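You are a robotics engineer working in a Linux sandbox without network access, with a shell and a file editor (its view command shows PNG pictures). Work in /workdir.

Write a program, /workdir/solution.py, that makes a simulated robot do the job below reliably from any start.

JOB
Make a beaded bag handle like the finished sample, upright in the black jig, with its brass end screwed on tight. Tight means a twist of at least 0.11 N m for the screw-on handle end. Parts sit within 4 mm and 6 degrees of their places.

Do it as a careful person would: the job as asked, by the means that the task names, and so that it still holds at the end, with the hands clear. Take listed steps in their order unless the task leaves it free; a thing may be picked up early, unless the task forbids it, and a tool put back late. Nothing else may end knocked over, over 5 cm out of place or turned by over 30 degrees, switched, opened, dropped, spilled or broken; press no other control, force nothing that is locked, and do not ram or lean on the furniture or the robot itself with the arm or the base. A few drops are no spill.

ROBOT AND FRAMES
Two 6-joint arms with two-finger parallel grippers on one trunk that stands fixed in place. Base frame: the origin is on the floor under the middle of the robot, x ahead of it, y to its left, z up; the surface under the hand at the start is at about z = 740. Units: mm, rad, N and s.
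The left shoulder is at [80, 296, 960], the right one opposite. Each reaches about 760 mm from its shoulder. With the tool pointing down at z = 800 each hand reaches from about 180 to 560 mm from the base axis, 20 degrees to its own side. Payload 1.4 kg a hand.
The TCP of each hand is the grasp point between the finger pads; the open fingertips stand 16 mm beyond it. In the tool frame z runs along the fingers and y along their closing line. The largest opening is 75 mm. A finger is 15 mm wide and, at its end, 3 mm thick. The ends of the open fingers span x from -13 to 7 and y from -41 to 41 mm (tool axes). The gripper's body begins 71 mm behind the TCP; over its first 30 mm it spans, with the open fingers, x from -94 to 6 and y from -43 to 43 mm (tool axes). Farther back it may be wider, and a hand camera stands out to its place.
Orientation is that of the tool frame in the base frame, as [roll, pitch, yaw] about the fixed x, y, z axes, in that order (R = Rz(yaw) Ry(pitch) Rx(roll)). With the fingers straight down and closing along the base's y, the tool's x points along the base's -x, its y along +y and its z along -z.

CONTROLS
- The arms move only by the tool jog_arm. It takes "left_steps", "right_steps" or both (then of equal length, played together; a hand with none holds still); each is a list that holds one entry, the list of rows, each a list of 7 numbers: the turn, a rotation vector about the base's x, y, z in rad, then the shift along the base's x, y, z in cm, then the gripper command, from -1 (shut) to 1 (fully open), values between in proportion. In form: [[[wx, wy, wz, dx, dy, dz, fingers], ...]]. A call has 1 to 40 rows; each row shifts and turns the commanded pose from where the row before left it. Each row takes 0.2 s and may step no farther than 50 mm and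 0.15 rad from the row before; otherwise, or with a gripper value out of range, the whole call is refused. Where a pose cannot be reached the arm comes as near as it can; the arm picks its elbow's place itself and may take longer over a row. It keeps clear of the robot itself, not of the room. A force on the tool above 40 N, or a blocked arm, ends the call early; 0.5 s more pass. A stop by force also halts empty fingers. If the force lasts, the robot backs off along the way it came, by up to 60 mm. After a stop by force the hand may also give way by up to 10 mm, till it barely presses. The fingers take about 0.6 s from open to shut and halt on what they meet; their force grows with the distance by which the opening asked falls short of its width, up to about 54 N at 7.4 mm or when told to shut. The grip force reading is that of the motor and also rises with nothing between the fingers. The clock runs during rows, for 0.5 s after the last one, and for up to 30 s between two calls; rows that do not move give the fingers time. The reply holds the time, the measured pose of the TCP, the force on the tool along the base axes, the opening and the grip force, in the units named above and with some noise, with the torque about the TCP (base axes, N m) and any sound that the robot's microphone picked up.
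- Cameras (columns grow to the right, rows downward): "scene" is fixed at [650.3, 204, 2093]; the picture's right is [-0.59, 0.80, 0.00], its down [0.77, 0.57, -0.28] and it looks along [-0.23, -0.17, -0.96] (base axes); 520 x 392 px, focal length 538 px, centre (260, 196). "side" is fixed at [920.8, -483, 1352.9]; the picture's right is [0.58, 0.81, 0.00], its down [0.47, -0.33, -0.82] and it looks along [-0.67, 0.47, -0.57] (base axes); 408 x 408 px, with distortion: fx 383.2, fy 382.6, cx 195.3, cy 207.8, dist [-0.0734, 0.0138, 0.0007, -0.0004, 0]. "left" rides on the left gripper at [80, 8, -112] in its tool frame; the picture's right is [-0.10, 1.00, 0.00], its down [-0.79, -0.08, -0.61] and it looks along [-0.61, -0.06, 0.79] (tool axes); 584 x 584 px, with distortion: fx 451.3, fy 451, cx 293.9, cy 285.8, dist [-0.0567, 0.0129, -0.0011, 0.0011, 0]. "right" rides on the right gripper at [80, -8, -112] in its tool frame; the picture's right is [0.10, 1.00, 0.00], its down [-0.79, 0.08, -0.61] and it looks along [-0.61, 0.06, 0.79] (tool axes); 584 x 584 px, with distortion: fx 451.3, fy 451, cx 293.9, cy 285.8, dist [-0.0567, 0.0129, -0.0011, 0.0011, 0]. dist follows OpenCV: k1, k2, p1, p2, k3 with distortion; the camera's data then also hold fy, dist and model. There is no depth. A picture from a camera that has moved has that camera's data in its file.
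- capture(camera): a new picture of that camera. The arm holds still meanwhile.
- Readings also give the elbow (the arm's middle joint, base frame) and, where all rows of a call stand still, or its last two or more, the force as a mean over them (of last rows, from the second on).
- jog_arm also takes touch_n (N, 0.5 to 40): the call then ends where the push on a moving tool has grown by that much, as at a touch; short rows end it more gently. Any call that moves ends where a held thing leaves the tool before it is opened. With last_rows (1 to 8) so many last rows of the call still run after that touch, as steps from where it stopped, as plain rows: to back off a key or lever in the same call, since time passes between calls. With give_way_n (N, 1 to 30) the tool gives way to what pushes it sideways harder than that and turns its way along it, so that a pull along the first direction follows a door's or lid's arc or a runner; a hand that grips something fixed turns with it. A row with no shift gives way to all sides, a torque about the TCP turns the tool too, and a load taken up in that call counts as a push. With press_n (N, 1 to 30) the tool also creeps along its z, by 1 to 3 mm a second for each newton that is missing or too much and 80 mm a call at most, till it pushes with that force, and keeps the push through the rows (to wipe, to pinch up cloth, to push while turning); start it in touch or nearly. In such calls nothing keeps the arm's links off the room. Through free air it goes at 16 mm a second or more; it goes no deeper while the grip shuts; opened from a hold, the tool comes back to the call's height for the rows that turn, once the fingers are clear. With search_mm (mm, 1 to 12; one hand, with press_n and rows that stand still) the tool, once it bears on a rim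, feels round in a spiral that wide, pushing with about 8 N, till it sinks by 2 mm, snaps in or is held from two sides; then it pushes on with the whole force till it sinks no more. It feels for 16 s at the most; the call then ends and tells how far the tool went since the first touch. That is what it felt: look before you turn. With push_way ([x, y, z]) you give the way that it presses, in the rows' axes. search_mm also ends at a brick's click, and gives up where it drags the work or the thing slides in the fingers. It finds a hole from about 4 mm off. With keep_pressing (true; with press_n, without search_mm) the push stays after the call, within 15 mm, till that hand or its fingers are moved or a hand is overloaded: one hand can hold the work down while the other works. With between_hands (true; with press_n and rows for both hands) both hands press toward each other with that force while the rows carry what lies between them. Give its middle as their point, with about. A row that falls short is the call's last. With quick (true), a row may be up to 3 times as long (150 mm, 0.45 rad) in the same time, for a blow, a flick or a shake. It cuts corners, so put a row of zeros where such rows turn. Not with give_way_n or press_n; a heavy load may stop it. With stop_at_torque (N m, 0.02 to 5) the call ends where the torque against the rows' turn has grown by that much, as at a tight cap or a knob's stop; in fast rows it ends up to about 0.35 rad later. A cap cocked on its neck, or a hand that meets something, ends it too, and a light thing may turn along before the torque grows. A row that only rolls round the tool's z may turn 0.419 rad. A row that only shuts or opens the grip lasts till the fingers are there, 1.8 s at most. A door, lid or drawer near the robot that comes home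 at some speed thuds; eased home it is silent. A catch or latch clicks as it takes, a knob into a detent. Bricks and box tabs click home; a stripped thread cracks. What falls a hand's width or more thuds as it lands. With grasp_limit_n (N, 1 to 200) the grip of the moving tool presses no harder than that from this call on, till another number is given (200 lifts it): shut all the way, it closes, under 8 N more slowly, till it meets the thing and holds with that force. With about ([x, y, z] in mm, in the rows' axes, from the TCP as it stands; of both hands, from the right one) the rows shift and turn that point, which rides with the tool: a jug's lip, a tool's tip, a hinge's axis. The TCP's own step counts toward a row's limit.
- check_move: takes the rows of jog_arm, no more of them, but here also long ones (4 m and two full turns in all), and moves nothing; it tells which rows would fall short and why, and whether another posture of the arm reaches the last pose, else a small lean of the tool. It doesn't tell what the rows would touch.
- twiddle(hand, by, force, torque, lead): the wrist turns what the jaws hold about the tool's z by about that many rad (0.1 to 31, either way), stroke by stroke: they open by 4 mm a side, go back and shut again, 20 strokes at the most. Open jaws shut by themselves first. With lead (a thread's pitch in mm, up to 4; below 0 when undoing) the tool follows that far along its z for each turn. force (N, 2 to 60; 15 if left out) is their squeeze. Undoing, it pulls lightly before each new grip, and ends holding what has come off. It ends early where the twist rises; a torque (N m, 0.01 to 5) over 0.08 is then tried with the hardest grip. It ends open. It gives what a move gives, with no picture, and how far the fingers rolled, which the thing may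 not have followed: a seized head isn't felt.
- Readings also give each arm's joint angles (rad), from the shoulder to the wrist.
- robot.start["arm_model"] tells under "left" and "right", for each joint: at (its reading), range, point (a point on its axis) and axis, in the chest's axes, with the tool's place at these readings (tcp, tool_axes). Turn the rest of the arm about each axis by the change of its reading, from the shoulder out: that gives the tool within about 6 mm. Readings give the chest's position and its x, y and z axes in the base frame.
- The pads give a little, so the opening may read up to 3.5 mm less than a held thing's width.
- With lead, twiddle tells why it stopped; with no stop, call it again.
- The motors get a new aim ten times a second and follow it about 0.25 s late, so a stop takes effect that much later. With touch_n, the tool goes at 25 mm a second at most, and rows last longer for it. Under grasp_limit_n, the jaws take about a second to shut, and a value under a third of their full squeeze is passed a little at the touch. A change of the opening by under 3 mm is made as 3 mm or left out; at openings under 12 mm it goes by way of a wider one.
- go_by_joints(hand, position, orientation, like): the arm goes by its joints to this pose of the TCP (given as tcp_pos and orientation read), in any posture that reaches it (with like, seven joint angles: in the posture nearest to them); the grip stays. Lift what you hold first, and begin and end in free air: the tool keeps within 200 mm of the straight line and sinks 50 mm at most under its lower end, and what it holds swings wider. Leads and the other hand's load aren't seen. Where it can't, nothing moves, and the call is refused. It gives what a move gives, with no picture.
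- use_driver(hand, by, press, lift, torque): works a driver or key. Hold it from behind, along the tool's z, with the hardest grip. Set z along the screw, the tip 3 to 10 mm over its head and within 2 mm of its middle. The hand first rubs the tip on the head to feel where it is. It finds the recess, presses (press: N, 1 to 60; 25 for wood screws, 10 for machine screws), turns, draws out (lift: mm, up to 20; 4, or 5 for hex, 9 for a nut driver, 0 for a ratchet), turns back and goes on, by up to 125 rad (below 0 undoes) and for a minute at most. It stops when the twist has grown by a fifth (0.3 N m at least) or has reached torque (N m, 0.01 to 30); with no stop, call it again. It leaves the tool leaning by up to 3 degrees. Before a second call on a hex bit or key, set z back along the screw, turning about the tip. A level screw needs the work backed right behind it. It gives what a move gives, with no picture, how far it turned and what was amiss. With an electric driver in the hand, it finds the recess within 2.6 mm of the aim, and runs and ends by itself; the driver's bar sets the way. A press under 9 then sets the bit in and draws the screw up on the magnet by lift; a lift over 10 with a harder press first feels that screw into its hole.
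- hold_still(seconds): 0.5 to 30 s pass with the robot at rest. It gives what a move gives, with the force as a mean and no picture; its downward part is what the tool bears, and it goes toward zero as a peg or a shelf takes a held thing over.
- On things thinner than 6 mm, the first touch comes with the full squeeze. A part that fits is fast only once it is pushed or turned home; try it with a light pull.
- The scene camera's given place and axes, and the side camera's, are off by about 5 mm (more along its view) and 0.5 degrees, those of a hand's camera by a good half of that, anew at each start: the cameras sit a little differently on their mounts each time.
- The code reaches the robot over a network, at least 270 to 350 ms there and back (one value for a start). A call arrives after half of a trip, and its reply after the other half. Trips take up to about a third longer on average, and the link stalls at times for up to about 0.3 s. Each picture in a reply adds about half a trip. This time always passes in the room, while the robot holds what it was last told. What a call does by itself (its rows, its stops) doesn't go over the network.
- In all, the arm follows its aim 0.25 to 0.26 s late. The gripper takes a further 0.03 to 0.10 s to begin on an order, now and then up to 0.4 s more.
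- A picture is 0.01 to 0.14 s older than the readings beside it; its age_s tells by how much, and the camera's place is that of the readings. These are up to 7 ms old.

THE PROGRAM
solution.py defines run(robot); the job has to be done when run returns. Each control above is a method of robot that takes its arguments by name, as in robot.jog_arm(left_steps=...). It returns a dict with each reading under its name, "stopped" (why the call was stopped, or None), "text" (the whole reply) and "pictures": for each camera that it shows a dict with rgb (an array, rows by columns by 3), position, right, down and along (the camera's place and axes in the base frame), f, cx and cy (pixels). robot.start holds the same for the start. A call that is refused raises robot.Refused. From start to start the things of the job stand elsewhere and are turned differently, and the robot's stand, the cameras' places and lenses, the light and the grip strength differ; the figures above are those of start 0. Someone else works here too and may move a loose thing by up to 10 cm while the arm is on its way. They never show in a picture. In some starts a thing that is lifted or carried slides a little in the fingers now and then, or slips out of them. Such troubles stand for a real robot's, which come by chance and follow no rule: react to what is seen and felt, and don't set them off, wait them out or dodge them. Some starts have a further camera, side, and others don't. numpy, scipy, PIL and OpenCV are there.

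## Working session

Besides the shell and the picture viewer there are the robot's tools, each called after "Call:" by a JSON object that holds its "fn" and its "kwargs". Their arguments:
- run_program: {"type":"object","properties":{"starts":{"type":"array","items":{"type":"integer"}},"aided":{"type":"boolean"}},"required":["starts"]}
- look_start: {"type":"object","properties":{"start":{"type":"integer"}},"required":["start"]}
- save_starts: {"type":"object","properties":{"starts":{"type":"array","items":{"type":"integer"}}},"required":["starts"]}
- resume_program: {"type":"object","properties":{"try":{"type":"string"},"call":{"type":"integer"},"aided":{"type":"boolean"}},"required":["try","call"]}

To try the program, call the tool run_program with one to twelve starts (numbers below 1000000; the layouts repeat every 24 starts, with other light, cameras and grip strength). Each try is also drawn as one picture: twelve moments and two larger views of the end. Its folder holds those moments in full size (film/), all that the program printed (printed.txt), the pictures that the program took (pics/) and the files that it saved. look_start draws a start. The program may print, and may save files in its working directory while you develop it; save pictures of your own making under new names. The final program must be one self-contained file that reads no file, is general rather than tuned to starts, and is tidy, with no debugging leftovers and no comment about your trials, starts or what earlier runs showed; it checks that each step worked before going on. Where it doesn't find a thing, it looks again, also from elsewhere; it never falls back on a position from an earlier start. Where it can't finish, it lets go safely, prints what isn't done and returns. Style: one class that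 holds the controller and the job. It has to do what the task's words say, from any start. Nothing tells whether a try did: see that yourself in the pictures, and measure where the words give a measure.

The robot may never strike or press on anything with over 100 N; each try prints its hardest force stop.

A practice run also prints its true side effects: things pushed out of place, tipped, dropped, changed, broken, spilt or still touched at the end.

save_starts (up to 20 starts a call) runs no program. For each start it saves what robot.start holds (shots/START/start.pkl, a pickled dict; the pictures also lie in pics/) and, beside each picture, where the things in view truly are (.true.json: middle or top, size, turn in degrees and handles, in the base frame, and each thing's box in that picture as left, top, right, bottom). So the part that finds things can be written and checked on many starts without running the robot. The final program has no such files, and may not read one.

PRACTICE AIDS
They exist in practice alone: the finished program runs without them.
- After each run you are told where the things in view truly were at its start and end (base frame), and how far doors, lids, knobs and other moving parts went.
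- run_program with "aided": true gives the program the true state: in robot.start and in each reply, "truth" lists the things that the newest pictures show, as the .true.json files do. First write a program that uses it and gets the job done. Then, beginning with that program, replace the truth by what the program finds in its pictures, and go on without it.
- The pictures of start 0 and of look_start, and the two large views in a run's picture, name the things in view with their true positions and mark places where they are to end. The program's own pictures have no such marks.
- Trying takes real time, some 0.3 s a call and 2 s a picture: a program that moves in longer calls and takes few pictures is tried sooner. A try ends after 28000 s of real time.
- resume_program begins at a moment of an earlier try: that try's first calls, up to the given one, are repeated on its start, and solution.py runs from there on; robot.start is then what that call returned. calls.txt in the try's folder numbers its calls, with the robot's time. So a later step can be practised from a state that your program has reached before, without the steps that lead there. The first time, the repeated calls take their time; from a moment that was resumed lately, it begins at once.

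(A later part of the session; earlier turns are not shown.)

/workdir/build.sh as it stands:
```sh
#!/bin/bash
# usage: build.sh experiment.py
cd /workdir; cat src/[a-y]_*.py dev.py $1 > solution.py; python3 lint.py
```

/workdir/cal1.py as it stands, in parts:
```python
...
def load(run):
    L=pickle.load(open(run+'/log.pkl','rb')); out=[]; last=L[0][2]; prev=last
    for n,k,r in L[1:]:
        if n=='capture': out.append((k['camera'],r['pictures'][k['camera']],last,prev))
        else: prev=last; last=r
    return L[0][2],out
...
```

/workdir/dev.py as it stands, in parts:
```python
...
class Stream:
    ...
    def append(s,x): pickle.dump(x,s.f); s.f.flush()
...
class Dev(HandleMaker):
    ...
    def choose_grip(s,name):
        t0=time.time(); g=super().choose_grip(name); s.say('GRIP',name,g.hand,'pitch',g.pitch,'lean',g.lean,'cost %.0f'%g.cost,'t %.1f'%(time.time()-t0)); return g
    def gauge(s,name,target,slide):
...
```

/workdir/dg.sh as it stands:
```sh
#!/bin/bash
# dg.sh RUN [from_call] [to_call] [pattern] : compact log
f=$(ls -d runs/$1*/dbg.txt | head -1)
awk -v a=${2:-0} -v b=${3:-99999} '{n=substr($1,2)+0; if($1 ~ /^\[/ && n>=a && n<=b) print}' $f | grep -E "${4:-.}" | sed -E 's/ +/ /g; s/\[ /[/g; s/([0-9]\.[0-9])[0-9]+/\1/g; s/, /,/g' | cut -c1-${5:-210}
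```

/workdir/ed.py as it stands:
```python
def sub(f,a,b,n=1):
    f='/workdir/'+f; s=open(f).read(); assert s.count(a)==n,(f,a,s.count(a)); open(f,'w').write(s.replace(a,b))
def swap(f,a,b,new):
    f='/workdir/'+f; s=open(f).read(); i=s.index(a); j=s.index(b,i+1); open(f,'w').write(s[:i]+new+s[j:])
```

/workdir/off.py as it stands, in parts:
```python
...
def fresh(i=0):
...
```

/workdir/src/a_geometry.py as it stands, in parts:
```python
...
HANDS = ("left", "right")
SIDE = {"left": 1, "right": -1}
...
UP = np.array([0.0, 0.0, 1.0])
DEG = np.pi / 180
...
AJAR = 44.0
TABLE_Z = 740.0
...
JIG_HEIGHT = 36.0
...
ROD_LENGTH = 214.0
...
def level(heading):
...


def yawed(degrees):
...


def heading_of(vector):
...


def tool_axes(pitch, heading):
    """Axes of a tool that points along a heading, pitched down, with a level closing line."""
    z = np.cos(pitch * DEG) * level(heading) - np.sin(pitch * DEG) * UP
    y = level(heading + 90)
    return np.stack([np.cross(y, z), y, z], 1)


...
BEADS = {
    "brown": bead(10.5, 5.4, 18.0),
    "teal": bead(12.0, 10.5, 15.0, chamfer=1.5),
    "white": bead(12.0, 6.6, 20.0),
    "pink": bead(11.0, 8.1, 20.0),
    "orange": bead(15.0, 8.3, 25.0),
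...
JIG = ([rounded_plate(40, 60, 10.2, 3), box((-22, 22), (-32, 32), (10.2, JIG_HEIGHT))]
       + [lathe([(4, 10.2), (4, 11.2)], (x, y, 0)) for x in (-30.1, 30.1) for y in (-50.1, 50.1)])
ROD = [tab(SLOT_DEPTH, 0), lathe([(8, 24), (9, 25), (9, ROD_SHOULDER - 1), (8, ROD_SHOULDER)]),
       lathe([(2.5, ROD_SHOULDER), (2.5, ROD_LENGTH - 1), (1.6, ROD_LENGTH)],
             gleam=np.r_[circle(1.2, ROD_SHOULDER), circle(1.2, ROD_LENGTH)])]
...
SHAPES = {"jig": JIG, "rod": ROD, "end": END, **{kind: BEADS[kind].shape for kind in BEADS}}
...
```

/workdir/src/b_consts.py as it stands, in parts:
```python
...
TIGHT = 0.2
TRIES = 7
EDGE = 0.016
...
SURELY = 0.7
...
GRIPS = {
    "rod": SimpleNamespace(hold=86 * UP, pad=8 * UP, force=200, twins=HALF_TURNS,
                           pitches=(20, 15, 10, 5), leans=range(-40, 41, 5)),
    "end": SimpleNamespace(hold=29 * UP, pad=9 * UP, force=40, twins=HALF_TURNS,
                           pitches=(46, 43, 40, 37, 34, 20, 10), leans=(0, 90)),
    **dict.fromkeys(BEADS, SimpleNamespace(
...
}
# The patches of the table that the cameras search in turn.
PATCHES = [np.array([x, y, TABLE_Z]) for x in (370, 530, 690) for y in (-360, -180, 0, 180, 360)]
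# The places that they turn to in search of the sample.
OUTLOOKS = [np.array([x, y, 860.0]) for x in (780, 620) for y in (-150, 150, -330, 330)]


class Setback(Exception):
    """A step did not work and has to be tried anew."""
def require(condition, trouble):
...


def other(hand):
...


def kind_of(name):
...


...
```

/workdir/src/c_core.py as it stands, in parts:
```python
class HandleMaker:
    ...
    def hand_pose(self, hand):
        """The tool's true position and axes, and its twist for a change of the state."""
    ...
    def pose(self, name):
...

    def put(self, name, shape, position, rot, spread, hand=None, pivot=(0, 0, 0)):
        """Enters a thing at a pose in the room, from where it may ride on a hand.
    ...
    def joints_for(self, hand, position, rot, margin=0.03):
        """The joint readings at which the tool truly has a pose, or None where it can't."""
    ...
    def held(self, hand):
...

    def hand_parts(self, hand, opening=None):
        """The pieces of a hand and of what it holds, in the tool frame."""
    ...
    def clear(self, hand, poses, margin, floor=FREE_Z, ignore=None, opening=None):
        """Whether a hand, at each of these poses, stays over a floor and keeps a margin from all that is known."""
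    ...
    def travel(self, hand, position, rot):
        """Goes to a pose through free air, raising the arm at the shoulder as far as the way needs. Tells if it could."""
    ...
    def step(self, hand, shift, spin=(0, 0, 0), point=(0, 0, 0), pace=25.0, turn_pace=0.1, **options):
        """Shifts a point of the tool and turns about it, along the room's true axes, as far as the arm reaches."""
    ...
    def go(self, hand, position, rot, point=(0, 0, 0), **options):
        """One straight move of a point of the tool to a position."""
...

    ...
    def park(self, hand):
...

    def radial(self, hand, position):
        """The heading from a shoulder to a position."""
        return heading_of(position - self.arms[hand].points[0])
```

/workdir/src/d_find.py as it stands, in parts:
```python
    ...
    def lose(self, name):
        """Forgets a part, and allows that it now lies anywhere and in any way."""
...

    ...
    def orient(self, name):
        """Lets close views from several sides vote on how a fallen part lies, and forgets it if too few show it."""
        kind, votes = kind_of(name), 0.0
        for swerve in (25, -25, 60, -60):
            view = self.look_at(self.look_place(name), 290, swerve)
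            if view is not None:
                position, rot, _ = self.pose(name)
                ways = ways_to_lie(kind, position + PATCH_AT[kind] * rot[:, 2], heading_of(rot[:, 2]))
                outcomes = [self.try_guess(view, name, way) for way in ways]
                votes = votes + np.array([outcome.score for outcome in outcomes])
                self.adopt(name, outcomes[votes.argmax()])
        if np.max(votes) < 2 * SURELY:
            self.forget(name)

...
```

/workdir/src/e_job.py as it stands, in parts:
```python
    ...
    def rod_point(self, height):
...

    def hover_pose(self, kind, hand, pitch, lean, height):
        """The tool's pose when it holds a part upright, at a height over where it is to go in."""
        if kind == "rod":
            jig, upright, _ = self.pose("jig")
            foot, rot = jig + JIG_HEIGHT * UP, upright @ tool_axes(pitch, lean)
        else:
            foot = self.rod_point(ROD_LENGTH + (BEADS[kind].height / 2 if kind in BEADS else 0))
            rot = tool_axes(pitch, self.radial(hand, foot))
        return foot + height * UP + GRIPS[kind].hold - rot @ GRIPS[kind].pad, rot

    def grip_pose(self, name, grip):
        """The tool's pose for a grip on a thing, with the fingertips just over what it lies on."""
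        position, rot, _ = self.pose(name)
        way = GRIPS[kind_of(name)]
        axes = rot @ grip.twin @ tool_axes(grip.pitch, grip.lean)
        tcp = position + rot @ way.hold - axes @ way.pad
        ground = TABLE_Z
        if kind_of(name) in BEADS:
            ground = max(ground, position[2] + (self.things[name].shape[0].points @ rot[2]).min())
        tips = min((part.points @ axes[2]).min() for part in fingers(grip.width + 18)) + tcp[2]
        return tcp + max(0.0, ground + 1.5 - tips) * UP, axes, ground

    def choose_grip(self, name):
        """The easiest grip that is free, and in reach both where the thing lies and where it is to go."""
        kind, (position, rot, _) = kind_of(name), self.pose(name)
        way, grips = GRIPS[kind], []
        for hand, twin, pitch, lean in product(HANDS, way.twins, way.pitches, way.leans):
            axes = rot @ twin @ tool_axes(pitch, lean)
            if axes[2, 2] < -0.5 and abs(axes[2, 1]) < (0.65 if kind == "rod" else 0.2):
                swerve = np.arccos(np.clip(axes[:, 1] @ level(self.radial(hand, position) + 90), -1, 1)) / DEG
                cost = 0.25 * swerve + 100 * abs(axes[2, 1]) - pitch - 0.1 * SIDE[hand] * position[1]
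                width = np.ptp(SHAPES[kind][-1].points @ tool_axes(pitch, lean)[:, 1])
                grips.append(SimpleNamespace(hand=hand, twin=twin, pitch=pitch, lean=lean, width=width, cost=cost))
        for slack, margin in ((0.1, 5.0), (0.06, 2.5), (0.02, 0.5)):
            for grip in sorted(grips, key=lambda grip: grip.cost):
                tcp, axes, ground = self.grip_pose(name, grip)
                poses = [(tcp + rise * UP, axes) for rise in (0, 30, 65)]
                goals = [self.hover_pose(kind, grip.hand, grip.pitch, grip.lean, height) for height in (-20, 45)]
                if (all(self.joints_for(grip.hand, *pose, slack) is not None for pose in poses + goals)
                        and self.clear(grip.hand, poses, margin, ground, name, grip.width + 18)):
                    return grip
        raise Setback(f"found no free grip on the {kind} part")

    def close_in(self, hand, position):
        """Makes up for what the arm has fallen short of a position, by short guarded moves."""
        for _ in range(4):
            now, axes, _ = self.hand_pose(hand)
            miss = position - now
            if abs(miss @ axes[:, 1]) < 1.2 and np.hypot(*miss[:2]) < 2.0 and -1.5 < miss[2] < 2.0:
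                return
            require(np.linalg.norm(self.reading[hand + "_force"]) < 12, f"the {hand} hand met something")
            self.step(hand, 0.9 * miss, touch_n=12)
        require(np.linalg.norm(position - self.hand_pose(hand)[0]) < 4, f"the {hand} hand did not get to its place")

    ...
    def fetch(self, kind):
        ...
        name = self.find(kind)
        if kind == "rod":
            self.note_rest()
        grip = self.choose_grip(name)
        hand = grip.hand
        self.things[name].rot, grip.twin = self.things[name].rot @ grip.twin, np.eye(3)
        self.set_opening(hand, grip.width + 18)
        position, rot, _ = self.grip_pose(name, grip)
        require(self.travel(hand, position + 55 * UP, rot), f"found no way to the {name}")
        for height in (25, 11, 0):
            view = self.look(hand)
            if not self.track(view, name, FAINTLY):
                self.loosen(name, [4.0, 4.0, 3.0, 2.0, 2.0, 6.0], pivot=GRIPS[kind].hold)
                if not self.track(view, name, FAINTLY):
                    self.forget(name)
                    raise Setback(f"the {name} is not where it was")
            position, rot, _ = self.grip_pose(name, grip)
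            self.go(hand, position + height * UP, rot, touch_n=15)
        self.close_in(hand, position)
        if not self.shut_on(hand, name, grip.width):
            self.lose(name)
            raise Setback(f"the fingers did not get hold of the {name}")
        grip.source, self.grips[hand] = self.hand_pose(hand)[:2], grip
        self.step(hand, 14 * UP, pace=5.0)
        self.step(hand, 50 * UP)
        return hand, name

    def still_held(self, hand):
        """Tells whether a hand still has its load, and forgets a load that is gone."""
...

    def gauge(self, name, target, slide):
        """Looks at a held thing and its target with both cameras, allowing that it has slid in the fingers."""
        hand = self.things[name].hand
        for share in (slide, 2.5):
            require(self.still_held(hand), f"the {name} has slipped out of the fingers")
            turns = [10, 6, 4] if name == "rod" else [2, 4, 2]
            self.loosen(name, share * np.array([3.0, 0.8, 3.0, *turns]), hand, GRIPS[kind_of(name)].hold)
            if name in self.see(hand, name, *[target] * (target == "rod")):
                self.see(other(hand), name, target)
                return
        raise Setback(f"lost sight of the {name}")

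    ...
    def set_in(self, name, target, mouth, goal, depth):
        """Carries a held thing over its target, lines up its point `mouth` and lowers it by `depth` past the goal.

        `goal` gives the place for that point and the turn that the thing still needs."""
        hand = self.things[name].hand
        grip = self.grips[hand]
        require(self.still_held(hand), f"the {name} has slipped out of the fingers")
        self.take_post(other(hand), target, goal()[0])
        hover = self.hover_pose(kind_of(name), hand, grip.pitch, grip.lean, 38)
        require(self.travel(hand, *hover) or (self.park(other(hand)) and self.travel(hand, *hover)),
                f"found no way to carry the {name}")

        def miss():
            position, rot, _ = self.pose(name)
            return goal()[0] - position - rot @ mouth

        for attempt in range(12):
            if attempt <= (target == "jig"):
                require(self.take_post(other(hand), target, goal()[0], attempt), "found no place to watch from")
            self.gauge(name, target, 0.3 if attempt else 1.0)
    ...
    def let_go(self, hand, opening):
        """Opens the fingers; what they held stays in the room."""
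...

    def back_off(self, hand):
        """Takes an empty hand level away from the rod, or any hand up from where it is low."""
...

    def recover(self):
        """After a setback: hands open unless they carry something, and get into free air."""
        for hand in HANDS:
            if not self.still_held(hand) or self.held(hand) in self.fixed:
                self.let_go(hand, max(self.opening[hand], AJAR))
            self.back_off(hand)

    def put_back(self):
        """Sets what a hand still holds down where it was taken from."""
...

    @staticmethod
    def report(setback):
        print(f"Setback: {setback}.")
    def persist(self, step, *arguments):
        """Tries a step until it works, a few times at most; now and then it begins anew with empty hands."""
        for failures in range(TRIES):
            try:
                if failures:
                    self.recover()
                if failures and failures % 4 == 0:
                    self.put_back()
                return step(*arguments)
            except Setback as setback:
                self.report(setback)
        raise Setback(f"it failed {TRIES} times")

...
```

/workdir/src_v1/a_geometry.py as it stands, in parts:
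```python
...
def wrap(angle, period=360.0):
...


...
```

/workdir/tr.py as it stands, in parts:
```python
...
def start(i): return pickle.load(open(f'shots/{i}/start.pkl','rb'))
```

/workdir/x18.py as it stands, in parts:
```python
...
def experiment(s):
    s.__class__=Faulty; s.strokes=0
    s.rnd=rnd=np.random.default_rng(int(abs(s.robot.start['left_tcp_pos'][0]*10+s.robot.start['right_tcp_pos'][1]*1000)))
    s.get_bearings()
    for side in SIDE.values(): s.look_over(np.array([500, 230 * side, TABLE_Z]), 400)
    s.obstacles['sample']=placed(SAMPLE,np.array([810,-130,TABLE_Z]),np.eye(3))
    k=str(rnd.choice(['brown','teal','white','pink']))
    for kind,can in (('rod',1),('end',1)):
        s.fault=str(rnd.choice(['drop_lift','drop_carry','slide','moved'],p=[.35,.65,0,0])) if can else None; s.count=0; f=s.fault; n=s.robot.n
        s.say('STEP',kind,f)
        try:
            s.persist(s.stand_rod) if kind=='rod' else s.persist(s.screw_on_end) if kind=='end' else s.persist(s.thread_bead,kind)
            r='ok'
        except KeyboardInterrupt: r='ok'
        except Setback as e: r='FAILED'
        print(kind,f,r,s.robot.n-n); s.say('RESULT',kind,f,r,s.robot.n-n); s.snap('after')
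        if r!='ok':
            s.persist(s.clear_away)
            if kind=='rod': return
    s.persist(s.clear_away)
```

```bash
cd /workdir
for r in 2 5 6 3 8 12 13; do echo == $r; ./dg.sh 036_start$r 30 9999 'SETBACK|GRIP' 100 | sed -E 's/^\[[0-9]+\] //; s/ cost.*//; s/SETBACK //' | uniq -c | tr -s ' ' | tr '\n' ';' | cut -c1-700; echo; ./dg.sh 036_start$r 30 9999 'TRUTH' 900 | tail -1 | tr ';' '\n' | grep -E 'rod \[|screw' | tr '\n' ' '; echo; ./dg.sh 036_start$r 30 9999 'ADOPT (rod|end)' 100 | tail -2; done
```

```text
== 2
 1 GRIP rod right pitch 20 lean -10; 1 the rod has slipped out of the fingers; 1 the rod is not in the jig; 1 GRIP rod right pitch 20 lean -35; 1 the left arm was stopped on its way: row 12 (row 12: the arm would meet the other arm;; 2 could not line up the rod; 1 GRIP rod right pitch 20 lean -35; 3 could not line up the rod;

[345] TRUTH after handle rod [549,-2,893] t0 y90  screw-on han [534,-148,759] t0 y-90 
[206] ADOPT rod 0.9 [491.8 -429.5 776.6 ] tilt 91 head 84
[208] ADOPT rod 0.7 [494.7 -426.2 772.6] tilt 90 head 84
== 5
 1 GRIP rod right pitch 20 lean -10; 1 the rod has slipped out of the fingers; 1 the rod is not in the jig; 6 found no free grip on the rod part;

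[154] TRUTH after handle rod [619,-60,746] t92 y-57  screw-on han [692,-172,759] t0 y-85 
[146] ADOPT rod 0.8 [530.4 -122.7 746.2] tilt 92 head 34
[148] ADOPT rod 0.7 [527.6 -121.9 754.7] tilt 93 head 34
== 6
 1 GRIP rod right pitch 20 lean -10; 1 the rod has slipped out of the fingers; 1 the rod is not in the jig; 6 found no free grip on the rod part;

[151] TRUTH after handle rod [588,-100,746] t92 y144  screw-on han [544,-252,759] t0 y-102 
[143] ADOPT rod 0.8 [531.5 -195.0 751.8] tilt 91 head 54
[145] ADOPT rod 0.6 [534.1 -199.1 744.0] tilt 93 head 54
== 3
 1 GRIP rod right pitch 20 lean -10; 1 the rod has slipped out of the fingers; 1 the rod is not in the jig; 1 GRIP rod right pitch 20 lean 5; 1 found no way to the rod; 1 GRIP rod right pitch 20 lean 5; 1 found no way to the rod; 1 GRIP rod right pitch 20 lean 5; 1 GRIP end right pitch 46 lean 0; 1 the end has slipped out of the fingers; 1 the brass end is not on the rod; 6 found no free grip on the end part;

[267] TRUTH after handle rod [550,-1,859] t0 y-90  screw-on han [722,-180,747] t105 y123 
[257] ADOPT end 0.9 [744.3 -178.3 753.6 ] tilt 106 head -147
[259] ADOPT end 0.9 [744.3 -180.4 753.3] tilt 105 head -147
== 8
 1 GRIP rod right pitch 20 lean -10; 1 the rod has slipped out of the fingers; 1 the rod is not in the jig; 1 GRIP rod right pitch 20 lean 35; 1 GRIP end right pitch 46 lean 0; 1 the end has slipped out of the fingers; 1 the brass end is not on the rod; 6 found no free grip on the end part;

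[249] TRUTH after handle rod [550,0,859] t0 y90  screw-on han [639,-109,749] t92 y-120 
[240] ADOPT end 0.9 [648.4 -113.2 751.1] tilt 93 head 149
[242] ADOPT end 0.8 [652.6 -111.8 751.2] tilt 91 head 149
== 12
 1 GRIP rod right pitch 20 lean -10; 1 the rod has slipped out of the fingers; 1 the rod is not in the jig; 1 GRIP rod right pitch 20 lean -10; 1 GRIP end right pitch 46 lean 0; 1 the end has slipped out of the fingers; 1 the brass end is not on the rod; 6 found no end part;

[1115] TRUTH after handle rod [550,0,859] t0 y91  screw-on han [637,-31,747] t105 y-63 
[1092] ADOPT end 0.8 [646.1 -21.0 757.8] tilt 107 head -148
[1094] ADOPT end 0.9 [649.8 -22.3 754.6 ] tilt 105 head -152
== 13
 1 GRIP rod right pitch 20 lean -10; 1 the rod has slipped out of the fingers; 1 the rod is not in the jig; 1 GRIP rod right pitch 20 lean -10; 1 GRIP end right pitch 46 lean 0; 1 the end has slipped out of the fingers; 1 the brass end is not on the rod; 1 found no free grip on the end part; 2 found no end part; 3 found no free grip on the end part;

[583] TRUTH after handle rod [550,0,859] t0 y90  screw-on han [738,-131,749] t92 y70 
[571] ADOPT end 0.8 [747.4 -146.6 750.9] tilt 93 head 153
[573] ADOPT end 0.8 [749.8 -149.8 750.5] tilt 93 head 158
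```

```bash
cd /workdir && ./dg.sh 036_start12 170 290 'ADOPT end|FORGET end|COLOUR|seen' 100 | head -24; ./dg.sh 036_start2 100 135 'GAUGE|SETBACK|jog right' 190 | head -24; python3 - <<'EOF'
import pickle,numpy as np
st=pickle.load(open('/workdir/shots/0/start.pkl','rb')); print(np.round(np.degrees(st['arm_model']['right']['range'])).tolist())
EOF
```

```text
[170] ADOPT end 0.8 [648.8 -22.2 755.2] tilt 107 head -152
[170] seen
[171] ADOPT end 0.9 [649.3 -24.2 753.2] tilt 104 head -153
[174] FORGET end
[176] seen
[178] ADOPT end 0.9 [645.5 -26.4 756.8] tilt 105 head -152
[178] seen
[180] ADOPT end 0.9 [648.3 -25.9 755.3] tilt 104 head -152
[183] FORGET end
[185] seen blue bead 1 brown bead 1 brown bead 2 orange bead 1 pink bead 1 pink bead 2 teal bead 1 w
[187] ADOPT end 0.9 [648.4 -25.2 755.9] tilt 106 head -153
[187] seen
[189] ADOPT end 0.9 [649.4 -23.2 754. ] tilt 105 head -152
[192] FORGET end
[194] ADOPT end 0.9 [647.3 -20.5 755.2] tilt 106 head -152
[194] seen blue bead 1 brown bead 1 orange bead 1 teal bead 1 white bead 2
[195] ADOPT end 0.9 [649.7 -23.7 753.5] tilt 105 head -152
[198] FORGET end
[200] seen
[202] seen pink bead 1 white bead 1
[204] seen
[206] seen blue bead 1 brown bead 1 brown bead 2 orange bead 1 pink bead 1 pink bead 2 teal bead 2 w
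[208] seen
[210] seen blue bead 1 brown bead 1 brown bead 2 orange bead 1 pink bead 1 pink bead 2 teal bead 1 t
[100] jog right n=2 [-0.0 -1.4 -13.2] -> [503.1 -338.6 780.9] pitch 109.3 head 84.0 F [1.8,1.0,0.2] T [0.0,0.0,-0.0] w 22.8 0.2 {'touch_n': 15} 
[101] jog right n=3 [0. 0. 0.] -> [502.6 -338.6 780.2 ] pitch 109.3 head 84.0 F [-1.3,0.6,1.1] T [0.0,-0.0,0.0] w 4.2 53.1 {'grasp_limit_n': 200} 
[102] jog right n=7 [2.8 0.4 20.7] -> [502.1 -338.1 793.2] pitch 109.0 head 84.1 F [0.1,-0.1,-1.1] T [0.0,-0.0,-0.0] w 4.2 52.8 
[103] jog right n=6 [-0.3 -0.0 50.0] -> [502.9 -338.6 842.4] pitch 109.0 head 84.1 F [0.2,-0.2,-1.6] T [0.0,-0.0,-0.0] w 4.2 53.5 
[106] jog right n=28 [25.0 349.5 60.7] -> [536.5 1.2 896.3] pitch 20.8 head -35.3 F [-0.9,-0.1,-1.2] T [-0.0,-0.0,0.0] w 4.2 53.1 
[107] SETBACK the left arm was stopped on its way: row 12 (row 12: the arm would meet the other arm; short by 4.0 mm and 0.0 rad)
[110] jog right n=6 [0.9 -2.6 39.1] -> [536.7 1.2 936.2] pitch 20.4 head -35.4 F [-0.4,-0.6,-1.3] T [-0.0,0.0,0.0] w 4.2 52.6 
[112] jog right n=2 [-2.2 4.4 -35.2] -> [534.9 3.7 900.3] pitch 20.3 head -35.3 F [-0.6,-1.5,-1.4] T [0.0,0.0,0.0] w 4.2 52.2 
[114] GAUGE rod est [-0.5 2.5 918.6] tilt 1 true [0. 0. 917.] tilt 1 in tool [-0.2 -0.0 -0.2]
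[115] jog right n=2 [0.4 -2.7 -24.1] -> [534.8 5.0 892.4] pitch 20.2 head -35.4 F [0.8,0.7,0.9] T [0.0,0.0,0.0] w 4.2 53.1 row 1 (row 1: the arm would meet the other arm; short by 15.0 mm an
[117] GAUGE rod est [-0.8 1.7 910.7] tilt 1 true [0. -1. 910.] tilt 1 in tool [-0.2 -0.0 -0.1]
[118] jog right n=2 [2.0 -3.5 -25.9] -> [535.0 4.5 892.5 ] pitch 20.2 head -35.5 F [0.6,0.3,-0.3] T [0.0,0.0,0.0] w 4.2 53.1 row 1 (row 1: the arm would meet the other arm; short by 26.0 mm 
[120] GAUGE rod est [-0.8 1.5 910.7] tilt 1 true [0. -1. 910.] tilt 1 in tool [-0.2 -0.0 -0.0]
[121] jog right n=2 [1.8 -3.0 -25.9] -> [534.9 4.5 892.1] pitch 20.3 head -35.5 F [-1.0,0.1,0.3] T [-0.0,0.0,-0.0] w 4.2 52.9 row 1 (row 1: the arm would meet the other arm; short by 26.0 mm
[123] GAUGE rod est [-0.8 1.4 910.5] tilt 1 true [0. 0. 910.] tilt 1 in tool [-0.2 -0.0 -0.0]
[124] jog right n=2 [1.8 -2.8 -25.7] -> [534.9 4.5 892.1 ] pitch 20.3 head -35.5 F [-0.7,0.5,-1.2] T [0.0,0.0,0.0] w 4.2 52.4 row 1 (row 1: the arm would meet the other arm; short by 26.0 mm
[126] GAUGE rod est [-0.9 1.4 910.5] tilt 1 true [0. 0. 910.] tilt 1 in tool [-0.2 -0.0 -0.1]
[127] jog right n=2 [1.9 -2.9 -25.7] -> [535. 4.2 892.0] pitch 20.3 head -35.4 F [2.2,0.5,0.9] T [0.0,0.0,0.0] w 4.2 52.5 row 1 (row 1: the arm would meet the other arm; short by 25.0 mm and
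[129] GAUGE rod est [-0.8 1.3 910.3] tilt 1 true [-1. 0. 910.] tilt 1 in tool [-0.2 -0.0 0.0]
[130] jog right n=2 [1.9 -2.7 -25.5] -> [534.9 4.2 891.9] pitch 20.3 head -35.5 F [1.0,0.0,-0.1] T [-0.0,0.0,-0.0] w 4.2 53.1 row 1 (row 1: the arm would meet the other arm; short by 26.0 mm
[132] GAUGE rod est [-0.8 1.1 910.1] tilt 1 true [-1. 0. 910.] tilt 1 in tool [-0.2 -0.0 -0.0]
[133] jog right n=2 [1.9 -2.3 -25.3] -> [534.8 4.1 891.7] pitch 20.3 head -35.4 F [1.6,0.1,-0.9] T [-0.0,0.0,0.0] w 4.2 52.9 row 1 (row 1: the arm would meet the other arm; short by 25.0 mm 
[135] GAUGE rod est [-0.8 0.9 910.0] tilt 1 true [-1. 0. 910.] tilt 1 in tool [-0.2 -0.0 -0. ]
[[-148.0, 173.0], [-88.0, 118.0], [0.0, 0.0], [2.0, 175.0], [-88.0, 88.0], [2.0, 178.0], [-118.0, 118.0]]
```

```bash
cd /workdir && ./dg.sh 036_start3 60 125 'jog|SETBACK|GRIP|ADOPT rod' 130 | tail -42
```

```text
[79] jog right n=3 [0. 0. 0.] -> [321.8 -188.5 884.5] pitch 90.3 head -9.6 F [-0.2,0.5,0.2] T [0.0,0.0,-0.0] w 74.9 0.0 
[80] jog right n=12 [10.7 -61.4 0.3] -> [333.8 -248.7 884.6] pitch 90.0 head 40.6 F [0.1,-1.1,-0.1] T [-0.0,0.0,0.0] w 74.9 0.1 
[81] ADOPT rod 0.9 [381.5 -247.5 752.8] tilt 93 head 71
[82] jog right n=12 [-9.3 63.4 0.6] -> [323.8 -186.6 885.3] pitch 90.3 head -9.4 F [-0.6,-0.6,-0.6] T [0.0,-0.0,0.0] w 74.9 0.0 
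[83] ADOPT rod 0.7 [380.6 -246.1 753.8 ] tilt 92 head 71
[84] jog right n=17 [42.7 -92.2 -0.2] -> [368.4 -275.5 886.1] pitch 89.9 head 75.8 F [0.0,0.6,0.8] T [0.0,-0.0,-0.0] w 74.9 0.0 
[85] ADOPT rod 0.8 [382.4 -247.8 751.4] tilt 90 head 71
[86] jog right n=22 [-16.0 127.3 1.0] -> [348.6 -150.8 886.2] pitch 89.6 head -44.8 F [-1.0,0.2,-1.2] T [-0.0,-0.0,0.0] w 74.9 0.1
[87] ADOPT rod 0.8 [383.3 -247.8 748.7] tilt 92 head 71
[88] jog right n=17 [-15.4 -98.3 -4.4] -> [337.0 -247.2 882.3] pitch 89.9 head 40.4 F [0.2,0.4,0.1] T [-0.0,-0.0,0.0] w 74.9 0.0 
[90] jog right n=12 [-12.2 60.0 2.8] -> [323.8 -189.6 884.3] pitch 90.2 head -9.5 F [-0.2,-0.2,-0.5] T [0.0,-0.0,0.0] w 74.9 0.0 
[91] GRIP rod right pitch 20 lean 5 cost -27 t 0.1
[92] jog right n=3 [0. 0. 0.] -> [323.7 -189.5 884.3] pitch 90.2 head -9.3 F [1.0,-0.7,-0.6] T [0.0,0.0,0.0] w 23.1 0.1 
[92] SETBACK found no way to the rod
[94] jog left n=3 [0. 0. 0.] -> [389.4 80.0 948.5] pitch 81.9 head -32.8 F [0.1,-0.1,0.8] T [-0.0,0.0,-0.0] w 74.9 0.1 
[95] jog right n=3 [0. 0. 0.] -> [323.7 -189.6 884.3] pitch 90.2 head -9.3 F [-0.3,0.3,0.3] T [0.0,-0.0,0.0] w 44.2 0.1 
[96] jog right n=3 [0. 0. 0.] -> [323.7 -189.4 884.3] pitch 90.2 head -9.5 F [-1.1,-0.3,-1.1] T [0.0,0.0,-0.0] w 74.9 0.0 
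[97] jog right n=12 [9.2 -60.4 -0.2] -> [334.2 -247.7 885.0] pitch 89.7 head 40.5 F [0.3,0.8,0.4] T [-0.0,0.0,-0.0] w 74.9 0.0 
[98] ADOPT rod 0.9 [381.9 -247.8 752.5] tilt 92 head 71
[99] jog right n=12 [-8.9 60.8 0.1 ] -> [323.0 -189.8 884.2] pitch 90.6 head -9.9 F [0.3,-0.1,1.0] T [0.0,0.0,-0.0] w 74.9 0.1 
[100] ADOPT rod 0.8 [381.5 -246.5 753.1] tilt 93 head 71
[101] jog right n=17 [45.4 -88.4 -0.0] -> [371.2 -274.3 886.0] pitch 89.7 head 76.2 F [-0.3,0.3,-0.6] T [0.0,-0.0,0.0] w 74.9 0.1 
[102] ADOPT rod 0.8 [382.4 -246.9 749.9] tilt 90 head 71
[103] jog right n=22 [-20.4 126.8 0.1] -> [347.9 -150.3 883.9] pitch 90.0 head -44.9 F [-0.2,-1.1,0.4] T [-0.0,-0.0,0.0] w 74.9 0.
[104] ADOPT rod 0.7 [384.3 -248.8 747.4] tilt 91 head 72
[105] jog right n=17 [-14.0 -100.2 -2.4] -> [336.2 -248.8 882.1] pitch 90.0 head 40.1 F [-0.2,-0.7,-1.0] T [0.0,-0.0,-0.0] w 74.9 
[107] jog right n=12 [-11.5 62.7 3.5] -> [322.9 -187.8 885.1] pitch 89.9 head -9.5 F [-0.3,0.3,-0.2] T [0.0,-0.0,-0.0] w 74.9 0.0 
[108] GRIP rod right pitch 20 lean 5 cost -23 t 0.1
[109] jog right n=3 [0. 0. 0.] -> [322.9 -188.0 885.1] pitch 89.9 head -9.4 F [-0.2,0.5,0.1] T [-0.0,0.0,0.0] w 23.1 0.1 
[110] jog right n=17 [83.8 21.2 -72.8] -> [412.6 -164.8 815.2] pitch 113.5 head 69.7 F [-3.0,-2.1,-0.1] T [0.0,-0.0,-0.0] w 23.1 0
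[112] jog right n=6 [-2.4 1.2 -33. ] -> [412.2 -164.2 783.6 ] pitch 113.8 head 69.8 F [-0.9,-1.1,0.5] T [-0.0,0.0,0.0] w 23.1 0.0 
[114] jog right n=2 [0.5 -0.1 -13.2] -> [412.0 -163.7 768.7] pitch 113.4 head 70.3 F [0.5,0.3,0.1] T [0.0,0.0,-0.0] w 23.1 0.0 {'t
[116] jog right n=2 [1.5 0.9 -8.9] -> [412.3 -163.0 761.1] pitch 113.5 head 70.4 F [-2.6,-2.4,1.0] T [0.0,0.0,-0.0] w 23.1 0.1 {'t
[117] jog right n=2 [-0.9 -2.7 -2.1] -> [412.4 -162.9 761.2 ] pitch 113.4 head 70.5 F [2.1,0.7,0.8] T [-0.0,0.0,0.0] w 23.1 0.0 {'
[118] jog right n=2 [0.1 -0.4 -1.0] -> [412.4 -163.0 761.1 ] pitch 113.4 head 70.5 F [1.4,2.2,1.7] T [0.0,0.0,0.0] w 23.1 0.0 {'to
[119] jog right n=2 [0.1 -0.4 -0.9] -> [412.4 -163.1 761.1 ] pitch 113.4 head 70.5 F [2.2,1.3,2.3] T [0.0,0.0,0.0] w 23.1 0.0 {'to
[120] jog right n=2 [-0.1 -0.4 -1.5] -> [412.5 -163.3 760.9] pitch 113.5 head 70.4 F [2.6,2.0,2.6] T [0.0,-0.0,0.0] w 23.1 0.1 {'t
[121] jog right n=3 [0. 0. 0.] -> [413.0 -164.2 760.8] pitch 113.4 head 70.4 F [1.0,0.9,2.0] T [0.0,0.0,0.0] w 3.9 52.1 {'grasp_li
[122] jog right n=7 [2.6 1.5 19.6] -> [414.1 -163.4 768.0] pitch 112.6 head 70.5 F [0.4,0.8,-1.7] T [0.0,-0.0,-0.0] w 3.9 52.2 
[123] jog right n=6 [-0.0 -0.2 50.0] -> [413.6 -163.7 818.4] pitch 112.8 head 70.6 F [-3.1,-1.9,-1.6] T [0.0,-0.0,-0.0] w 3.9 51.7
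[124] jog left n=21 [100.1 -15.3 -94.3] -> [488.3 65.5 857.5] pitch 41.6 head -52.4 F [-0.9,-0.2,1.0] T [0.0,0.0,-0.0] w 74.9 0.0 
[125] jog left n=14 [-162.3 235.9 146.5] -> [328.2 298.5 999.3] pitch 70.4 head 0.2 F [-0.3,0.0,1.2] T [0.0,0.0,-0.0] w 74.9 0.0 
```

```bash
cd /workdir && python3 - <<'EOF'
from ed import *
sub('src/a_geometry.py','def tool_axes(','''def wrap(degrees):
    return (degrees + 180) % 360 - 180


def tool_axes(''')
sub('src/b_consts.py','pitches=(20, 15, 10, 5), leans=range(-40, 41, 5)),','pitches=(20, 15, 10, 5, 180), leans=range(-20, 41, 5)),')
sub('src/b_consts.py','pitches=(46, 43, 40, 37, 34, 20, 10), leans=(0, 90)),','pitches=(46, 43, 40, 37, 34, 20, 10, -5, 185), leans=(0, 90)),')
sub('src/b_consts.py','''# The places that they turn to''','''# The spots where a part may be laid down.
SPOTS = [np.array([x, y, TABLE_Z]) for y in (-230, -170, -290, -350) for x in (450, 400, 500, 350, 550)]
# The places that they turn to''')
sub('src/b_consts.py','''# The spots where a part may be laid down.
SPOTS = [np.array([x, y, TABLE_Z]) for y in (-230, -170, -290, -350) for x in (450, 400, 500, 350, 550)]
''','')
sub('src/b_consts.py','''for y in (-150, 150, -330, 330)]
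''','''for y in (-150, 150, -330, 330)]
# The spots on the table where a part may be laid down.
SPOTS = [np.array([x, y, TABLE_Z]) for y in (-230, -170, -290, -350) for x in (450, 400, 500, 350, 550)]
''')
sub('src/c_core.py','''    def radial(self''','''    def reach(self, hand, position, rot):
        """Travels to a pose, for which the other hand makes way if need be."""
        return self.travel(hand, position, rot) or (self.park(other(hand)) and self.travel(hand, position, rot))

    def radial(self''')
swap('src/e_job.py','    def choose_grip(self','    def close_in(self','''    def grips_on(self, name):
        """The grips on a thing that come from above, the easiest first."""
        kind, (position, rot, _) = kind_of(name), self.pose(name)
        way, grips = GRIPS[kind], []
        for hand, twin, pitch, lean in product(HANDS, way.twins, way.pitches, way.leans):
            lean *= -SIDE[hand]
            axes = rot @ twin @ tool_axes(pitch, lean)
            if axes[2, 2] < -0.5 and abs(axes[2, 1]) < (0.65 if kind == "rod" else 0.2):
                swerve = np.arccos(np.clip(axes[:, 1] @ level(self.radial(hand, position) + 90), -1, 1)) / DEG
                cost = 0.25 * swerve + 100 * abs(axes[2, 1]) + abs(pitch - 50) - 0.1 * SIDE[hand] * position[1]
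                width = np.ptp(SHAPES[kind][-1].points @ tool_axes(pitch, lean)[:, 1])
                grips.append(SimpleNamespace(hand=hand, twin=twin, pitch=pitch, lean=lean, width=width, cost=cost))
        return sorted(grips, key=attrgetter("cost"))

    def choose_grip(self, name):
        """The easiest grip that is free and in reach; if possible, one that `suits`: that is in reach at the goal, too."""
        grips = self.grips_on(name)
        for suits, (slack, margin), grip in product((True, False), ((0.1, 5.0), (0.06, 2.5), (0.02, 0.5)), grips):
            tcp, grip.axes, ground = self.grip_pose(name, grip)
            poses = [(tcp + rise * UP, grip.axes) for rise in (0, 30, 65)]
            goals = [self.hover_pose(kind_of(name), grip, height) for height in (-20, 45) if suits]
            if (all(self.joints_for(grip.hand, *pose, slack) is not None for pose in poses + goals)
                    and self.clear(grip.hand, poses, margin, ground, name, grip.width + 18)):
                grip.suits = suits
                return grip
        raise Setback(f"found no free grip on the {name}")

''')
swap('src/e_job.py','    def hover_pose(self','    def grip_pose(self','''    def hover_pose(self, kind, grip, height):
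        """The tool's pose when it holds a part upright, at a height over where it is to go in."""
        if kind == "rod":
            jig, upright, _ = self.pose("jig")
            foot, rot = jig + JIG_HEIGHT * UP, upright @ tool_axes(grip.pitch, grip.lean)
        else:
            foot = self.rod_point(ROD_LENGTH + (BEADS[kind].height / 2 if kind in BEADS else 0))
            rot = tool_axes(grip.pitch, self.radial(grip.hand, foot))
        return foot + height * UP + GRIPS[kind].hold - rot @ GRIPS[kind].pad, rot

''')
sub('src/e_job.py','''        hover = self.hover_pose(kind_of(name), hand, grip.pitch, grip.lean, 38)
        require(self.travel(hand, *hover) or (self.park(other(hand)) and self.travel(hand, *hover)),
                f"found no way to carry the {name}")
''','''        hover = self.hover_pose(kind_of(name), self.grips[hand], 38)
        require(self.reach(hand, *hover), f"found no way to carry the {name}")
''')
sub('src/e_job.py','''        hand = self.things[name].hand
        grip = self.grips[hand]
''','''        hand = self.things[name].hand
''')
sub('src/e_job.py','require(self.travel(hand, position + 55 * UP, rot), f"found no way to the {name}")','require(self.reach(hand, position + 55 * UP, rot), f"found no way to the {name}")')
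sub('src/e_job.py','''        grip.source, self.grips[hand] = self.hand_pose(hand)[:2], grip
        self.step(hand, 14 * UP, pace=5.0)
        self.step(hand, 50 * UP)
        return hand, name
''','''        self.grips[hand] = grip
        self.step(hand, 14 * UP, pace=5.0)
        self.step(hand, 50 * UP)
        if not grip.suits:
            self.put_down(hand)
            raise Setback(f"the {name} had to be laid down anew")
        return hand, name

    def put_down(self, hand):
        """Lays what a hand holds on a free spot of the table, turned so that it is easy to take again."""
        name, grip = self.held(hand), self.grips[hand]
        heading = heading_of(grip.axes @ self.hand_pose(hand)[1].T @ self.pose(name)[1][:, 2])
        height = 1.0 - min((part.points @ grip.axes[2]).min() for part in self.hand_parts(hand))
        self.park(other(hand))
        for share, spot in product((1, 0.7, 0.4, 0), SPOTS):
            position, rot = spot + height * UP, yawed(share * wrap(70 - heading)) @ grip.axes
            if (self.joints_for(hand, position, rot, 0.06) is not None and self.clear(hand, [(position, rot)], 25, TABLE_Z)
                    and self.travel(hand, position + 55 * UP, rot)):
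                self.go(hand, position + 15 * UP, rot, touch_n=15)
                self.go(hand, position, rot, pace=4.0, touch_n=12)
                self.let_go(hand, grip.width + 18)
                self.step(hand, 60 * UP)
                self.lose(name)
                return
        raise Setback(f"found no place to put the {name} down")
''')
swap('src/e_job.py','    def recover(self):','    @staticmethod\n    def report','''    def recover(self, keep_load):
        """Takes both hands into free air. They open, and keep or lay down a part that they carry."""
        for hand in HANDS:
            if not self.still_held(hand) or self.held(hand) in self.fixed:
                self.let_go(hand, max(self.opening[hand], AJAR))
            self.back_off(hand)
        for hand in HANDS:
            if self.held(hand) and not keep_load:
                self.put_down(hand)

''')
sub('src/e_job.py','''                    self.recover()
                if failures and failures % 4 == 0:
                    self.put_back()
''','''                    self.recover(keep_load=failures % 4 != 0)
''')
sub('src/e_job.py','''        self.recover()
        self.put_back()
''','''        self.recover(keep_load=False)
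''')
sub('src/d_find.py','''        kind, votes = kind_of(name), 0.0
''','''        kind, votes, views = kind_of(name), 0.0, 0
''')
sub('src/d_find.py','''                votes = votes + np.array([outcome.score for outcome in outcomes])
''','''                votes, views = votes + np.array([outcome.score for outcome in outcomes]), views + 1
''')
sub('src/d_find.py','if np.max(votes) < 2 * SURELY:','if np.max(votes) < 0.4 * views:')
sub('src/b_consts.py','TRIES = 7','TRIES = 8')
sub('dev.py',"'cost %.0f'%g.cost,","'cost %.0f'%g.cost,'suits',g.suits,")
EOF
sed -i "s/s.fault=str(rnd.choice(\['drop_lift','drop_carry','slide','moved'\],p=\[.35,.65,0,0\]))/s.fault=str(rnd.choice(['drop_lift','drop_carry','slide','moved'],p=[.35,.65,0,0]))/" x18.py
./build.sh x18.py
cat > q6.py <<'EOF'
exec(open('off.py').read())
s=fresh(0); s.put('jig',JIG,[550,0,740.],np.eye(3),[1]*6); s.fixed.add('jig')
for h in HANDS: s.joints[h]=s.joints_for(h,np.array([330.0,300.0*SIDE[h],1000.0]),tool_axes(70,0))
for kind,slope,z,rolls in (('rod',2,749,(0,)),('end',15,752.3,(0,90)),('teal',0,752,(0,))):
  if kind!='rod': s.put('rod',ROD,[550,0,752.],np.eye(3),[1]*6)
  for xy in ((560,-180),(450,-230),(720,-150),(400,-80),(500,250)):
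    o=''; t0=time.time()
    for heading in range(25,360,45):
        for roll in rolls:
            R=tool_axes(slope if not roll else 2,heading)@yawed(roll); s.put(kind,SHAPES[kind],np.r_[xy,z if not roll else 749.5]-R[:,2]*(100 if kind=='rod' else 0)*[1,1,0]+(kind=='rod')*0.8*UP,R,[1]*6)
            try: g=s.choose_grip(kind); o+=' %s%d/%d%s'%(g.hand[0],g.pitch,g.lean,'' if g.suits else '?')
            except Setback: o+=' X'
        o+=' |'
    print(kind,xy,o,'%.0fs'%(time.time()-t0),flush=True); del s.things[kind]
EOF
timeout 550 python3 q6.py
```

```text
lint done
rod (560, -180)  l180/-40? | r5/-10 | r20/0 | r180/-15? | X | r20/-10 | r15/5 | r5/20 | 18s
rod (450, -230)  r15/0 | r20/0 | r20/0 | r180/0? | r180/0? | r20/0 | r20/0 | r15/0 | 8s
rod (720, -150)  X | X | X | X | X | r20/30 | r180/35? | X | 47s
rod (400, -80)  r10/0 | r15/0 | r20/0 | r20/25 | l20/0 | l5/5 | r20/0 | r20/0 | 1s
rod (500, 250)  l10/0 | l20/0 | l20/0 | l180/0? | l180/0? | l20/0 | l15/0 | l5/0 | 8s
end (560, -180)  X X | X X | r-5/0 r10/90 | r185/0? X | r185/0? X | r20/0 r34/90 | r185/0? r185/90? | X X | 9s
end (450, -230)  r-5/0 r-5/90 | r10/0 r20/90 | r20/0 r34/90 | r185/0? r185/90? | r185/0? r185/90? | r20/0 r34/90 | r20/0 r34/90 | r-5/0 r10/90 | 3s
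end (720, -150)  X X | X X | X X | X X | X X | X X | X X | X X | 14s
end (400, -80)  r-5/0 r-5/90 | r-5/0 r10/90 | r20/0 r34/90 | r20/0 r34/90 | l20/0 l34/-90 | r185/0? r185/90? | r20/0 r34/90 | r-5/0 r10/90 | 2s
end (500, 250)  X l-5/-90 | l10/0 l20/-90 | l20/0 l34/-90 | l185/0? l185/-90? | l185/0? l185/-90? | l20/0 l34/-90 | l-5/0 l10/-90 | X l-5/-90 | 4s
teal (560, -180)  X | r5/0 | r25/0 | X | X | r5/0 | r25/0 | X | 17s
teal (450, -230)  r15/0 | r25/0 | r35/0 | r15/0 | r15/0 | r25/0 | r35/0 | r15/0 | 1s
teal (720, -150)  X | X | X | X | X | X | X | X | 32s
teal (400, -80)  r5/0 | r15/0 | r35/0 | r35/0 | r5/0 | r15/0 | r35/0 | r35/0 | 2s
teal (500, 250)  l5/0 | l35/0 | l35/0 | l5/0 | l5/0 | l35/0 | l35/0 | l5/0 | 1s
```

```bash
cd /workdir && python3 - <<'EOF'
from ed import *
sub('src/b_consts.py','pitches=(20, 15, 10, 5, 180),','pitches=(20, 15, 10, 5),')
sub('src/b_consts.py','20, 10, -5, 185),','20, 10),')
sub('src/b_consts.py','''# The patches of the table''','''# With these pitches a part that lies awkwardly can at least be picked up and laid down anew.
ODD_PITCHES = (-5, -20, -40, -60, 185)
# The patches of the table''')
sub('src/e_job.py','def grips_on(self, name):','def grips_on(self, name, more_pitches):')
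sub('src/e_job.py','way.twins, way.pitches, way.leans','way.twins, way.pitches + more_pitches, way.leans')
swap('src/e_job.py','    def choose_grip(self','    def close_in(self','''    def choose_grip(self, name):
        """The easiest grip that is free and in reach; if possible one that `suits`, being in reach at the goal too."""
        for suits in (True, False):
            grips = self.grips_on(name, () if suits else ODD_PITCHES)
            for (slack, margin), grip in product(((0.1, 5.0), (0.06, 2.5), (0.02, 0.5)), grips):
                tcp, grip.axes, ground = self.grip_pose(name, grip)
                poses = [(tcp + rise * UP, grip.axes) for rise in (0, 30, 65)]
                goals = [self.hover_pose(kind_of(name), grip, height) for height in (-20, 45) if suits]
                if (all(self.joints_for(grip.hand, *pose, slack) is not None for pose in poses + goals)
                        and self.clear(grip.hand, poses, margin, ground, name, grip.width + 18)):
                    grip.suits = suits
                    return grip
        raise Setback(f"found no free grip on the {name}")

''')
EOF
./build.sh x18.py; timeout 570 python3 q6.py
```

```text
lint done
rod (560, -180)  r-20/0? | r5/-10 | r20/0 | X | X | r20/-10 | r15/5 | r5/20 | 21s
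rod (450, -230)  r15/0 | r20/0 | r20/0 | r185/0? | r185/0? | r20/0 | r20/0 | r15/0 | 7s
rod (720, -150)  X | X | X | X | X | r20/30 | r-5/40? | r-40/20? | 53s
rod (400, -80)  r10/0 | r15/0 | r20/0 | r20/25 | l20/0 | l5/5 | r20/0 | r20/0 | 1s
rod (500, 250)  l10/0 | l20/0 | l20/0 | l185/0? | l185/0? | l20/0 | l15/0 | l5/0 | 7s
end (560, -180)  r-40/0? r-20/90? | r-40/0? r-20/90? | r-5/0? r10/90 | r185/0? X | r185/0? X | r20/0 r34/90 | r-40/0? r-20/90? | r-40/0? r-20/90? | 7s
end (450, -230)  r-5/0? r10/90 | r10/0 r20/90 | r20/0 r34/90 | r185/0? r185/90? | r185/0? r185/90? | r20/0 r34/90 | r20/0 r34/90 | r-5/0? r10/90 | 3s
end (720, -150)  X X | X X | X X | X X | X X | X X | X X | X X | 15s
end (400, -80)  r-20/0? r-5/90? | l10/0 r10/90 | r20/0 r34/90 | r20/0 r34/90 | l20/0 l34/-90 | l-40/0? l-20/-90? | r20/0 r34/90 | r-5/0? r10/90 | 3s
end (500, 250)  l-20/0? l-5/-90? | l10/0 l20/-90 | l20/0 l34/-90 | l185/0? l185/-90? | l185/0? l185/-90? | l20/0 l34/-90 | l-5/0? l10/-90 | l-20/0? l-5/-90? | 4s
teal (560, -180)  r-20/0? | r5/0 | r25/0 | r-20/0? | r-20/0? | r5/0 | r25/0 | r-20/0? | 12s
teal (450, -230)  r15/0 | r25/0 | r35/0 | r15/0 | r15/0 | r25/0 | r35/0 | r15/0 | 1s
teal (720, -150)  X | X | X | X | X | X | X | X | 45s
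teal (400, -80)  r5/0 | r15/0 | r35/0 | r35/0 | r5/0 | r15/0 | r35/0 | r35/0 | 2s
teal (500, 250)  l5/0 | l35/0 | l35/0 | l5/0 | l5/0 | l35/0 | l35/0 | l5/0 | 1s
```

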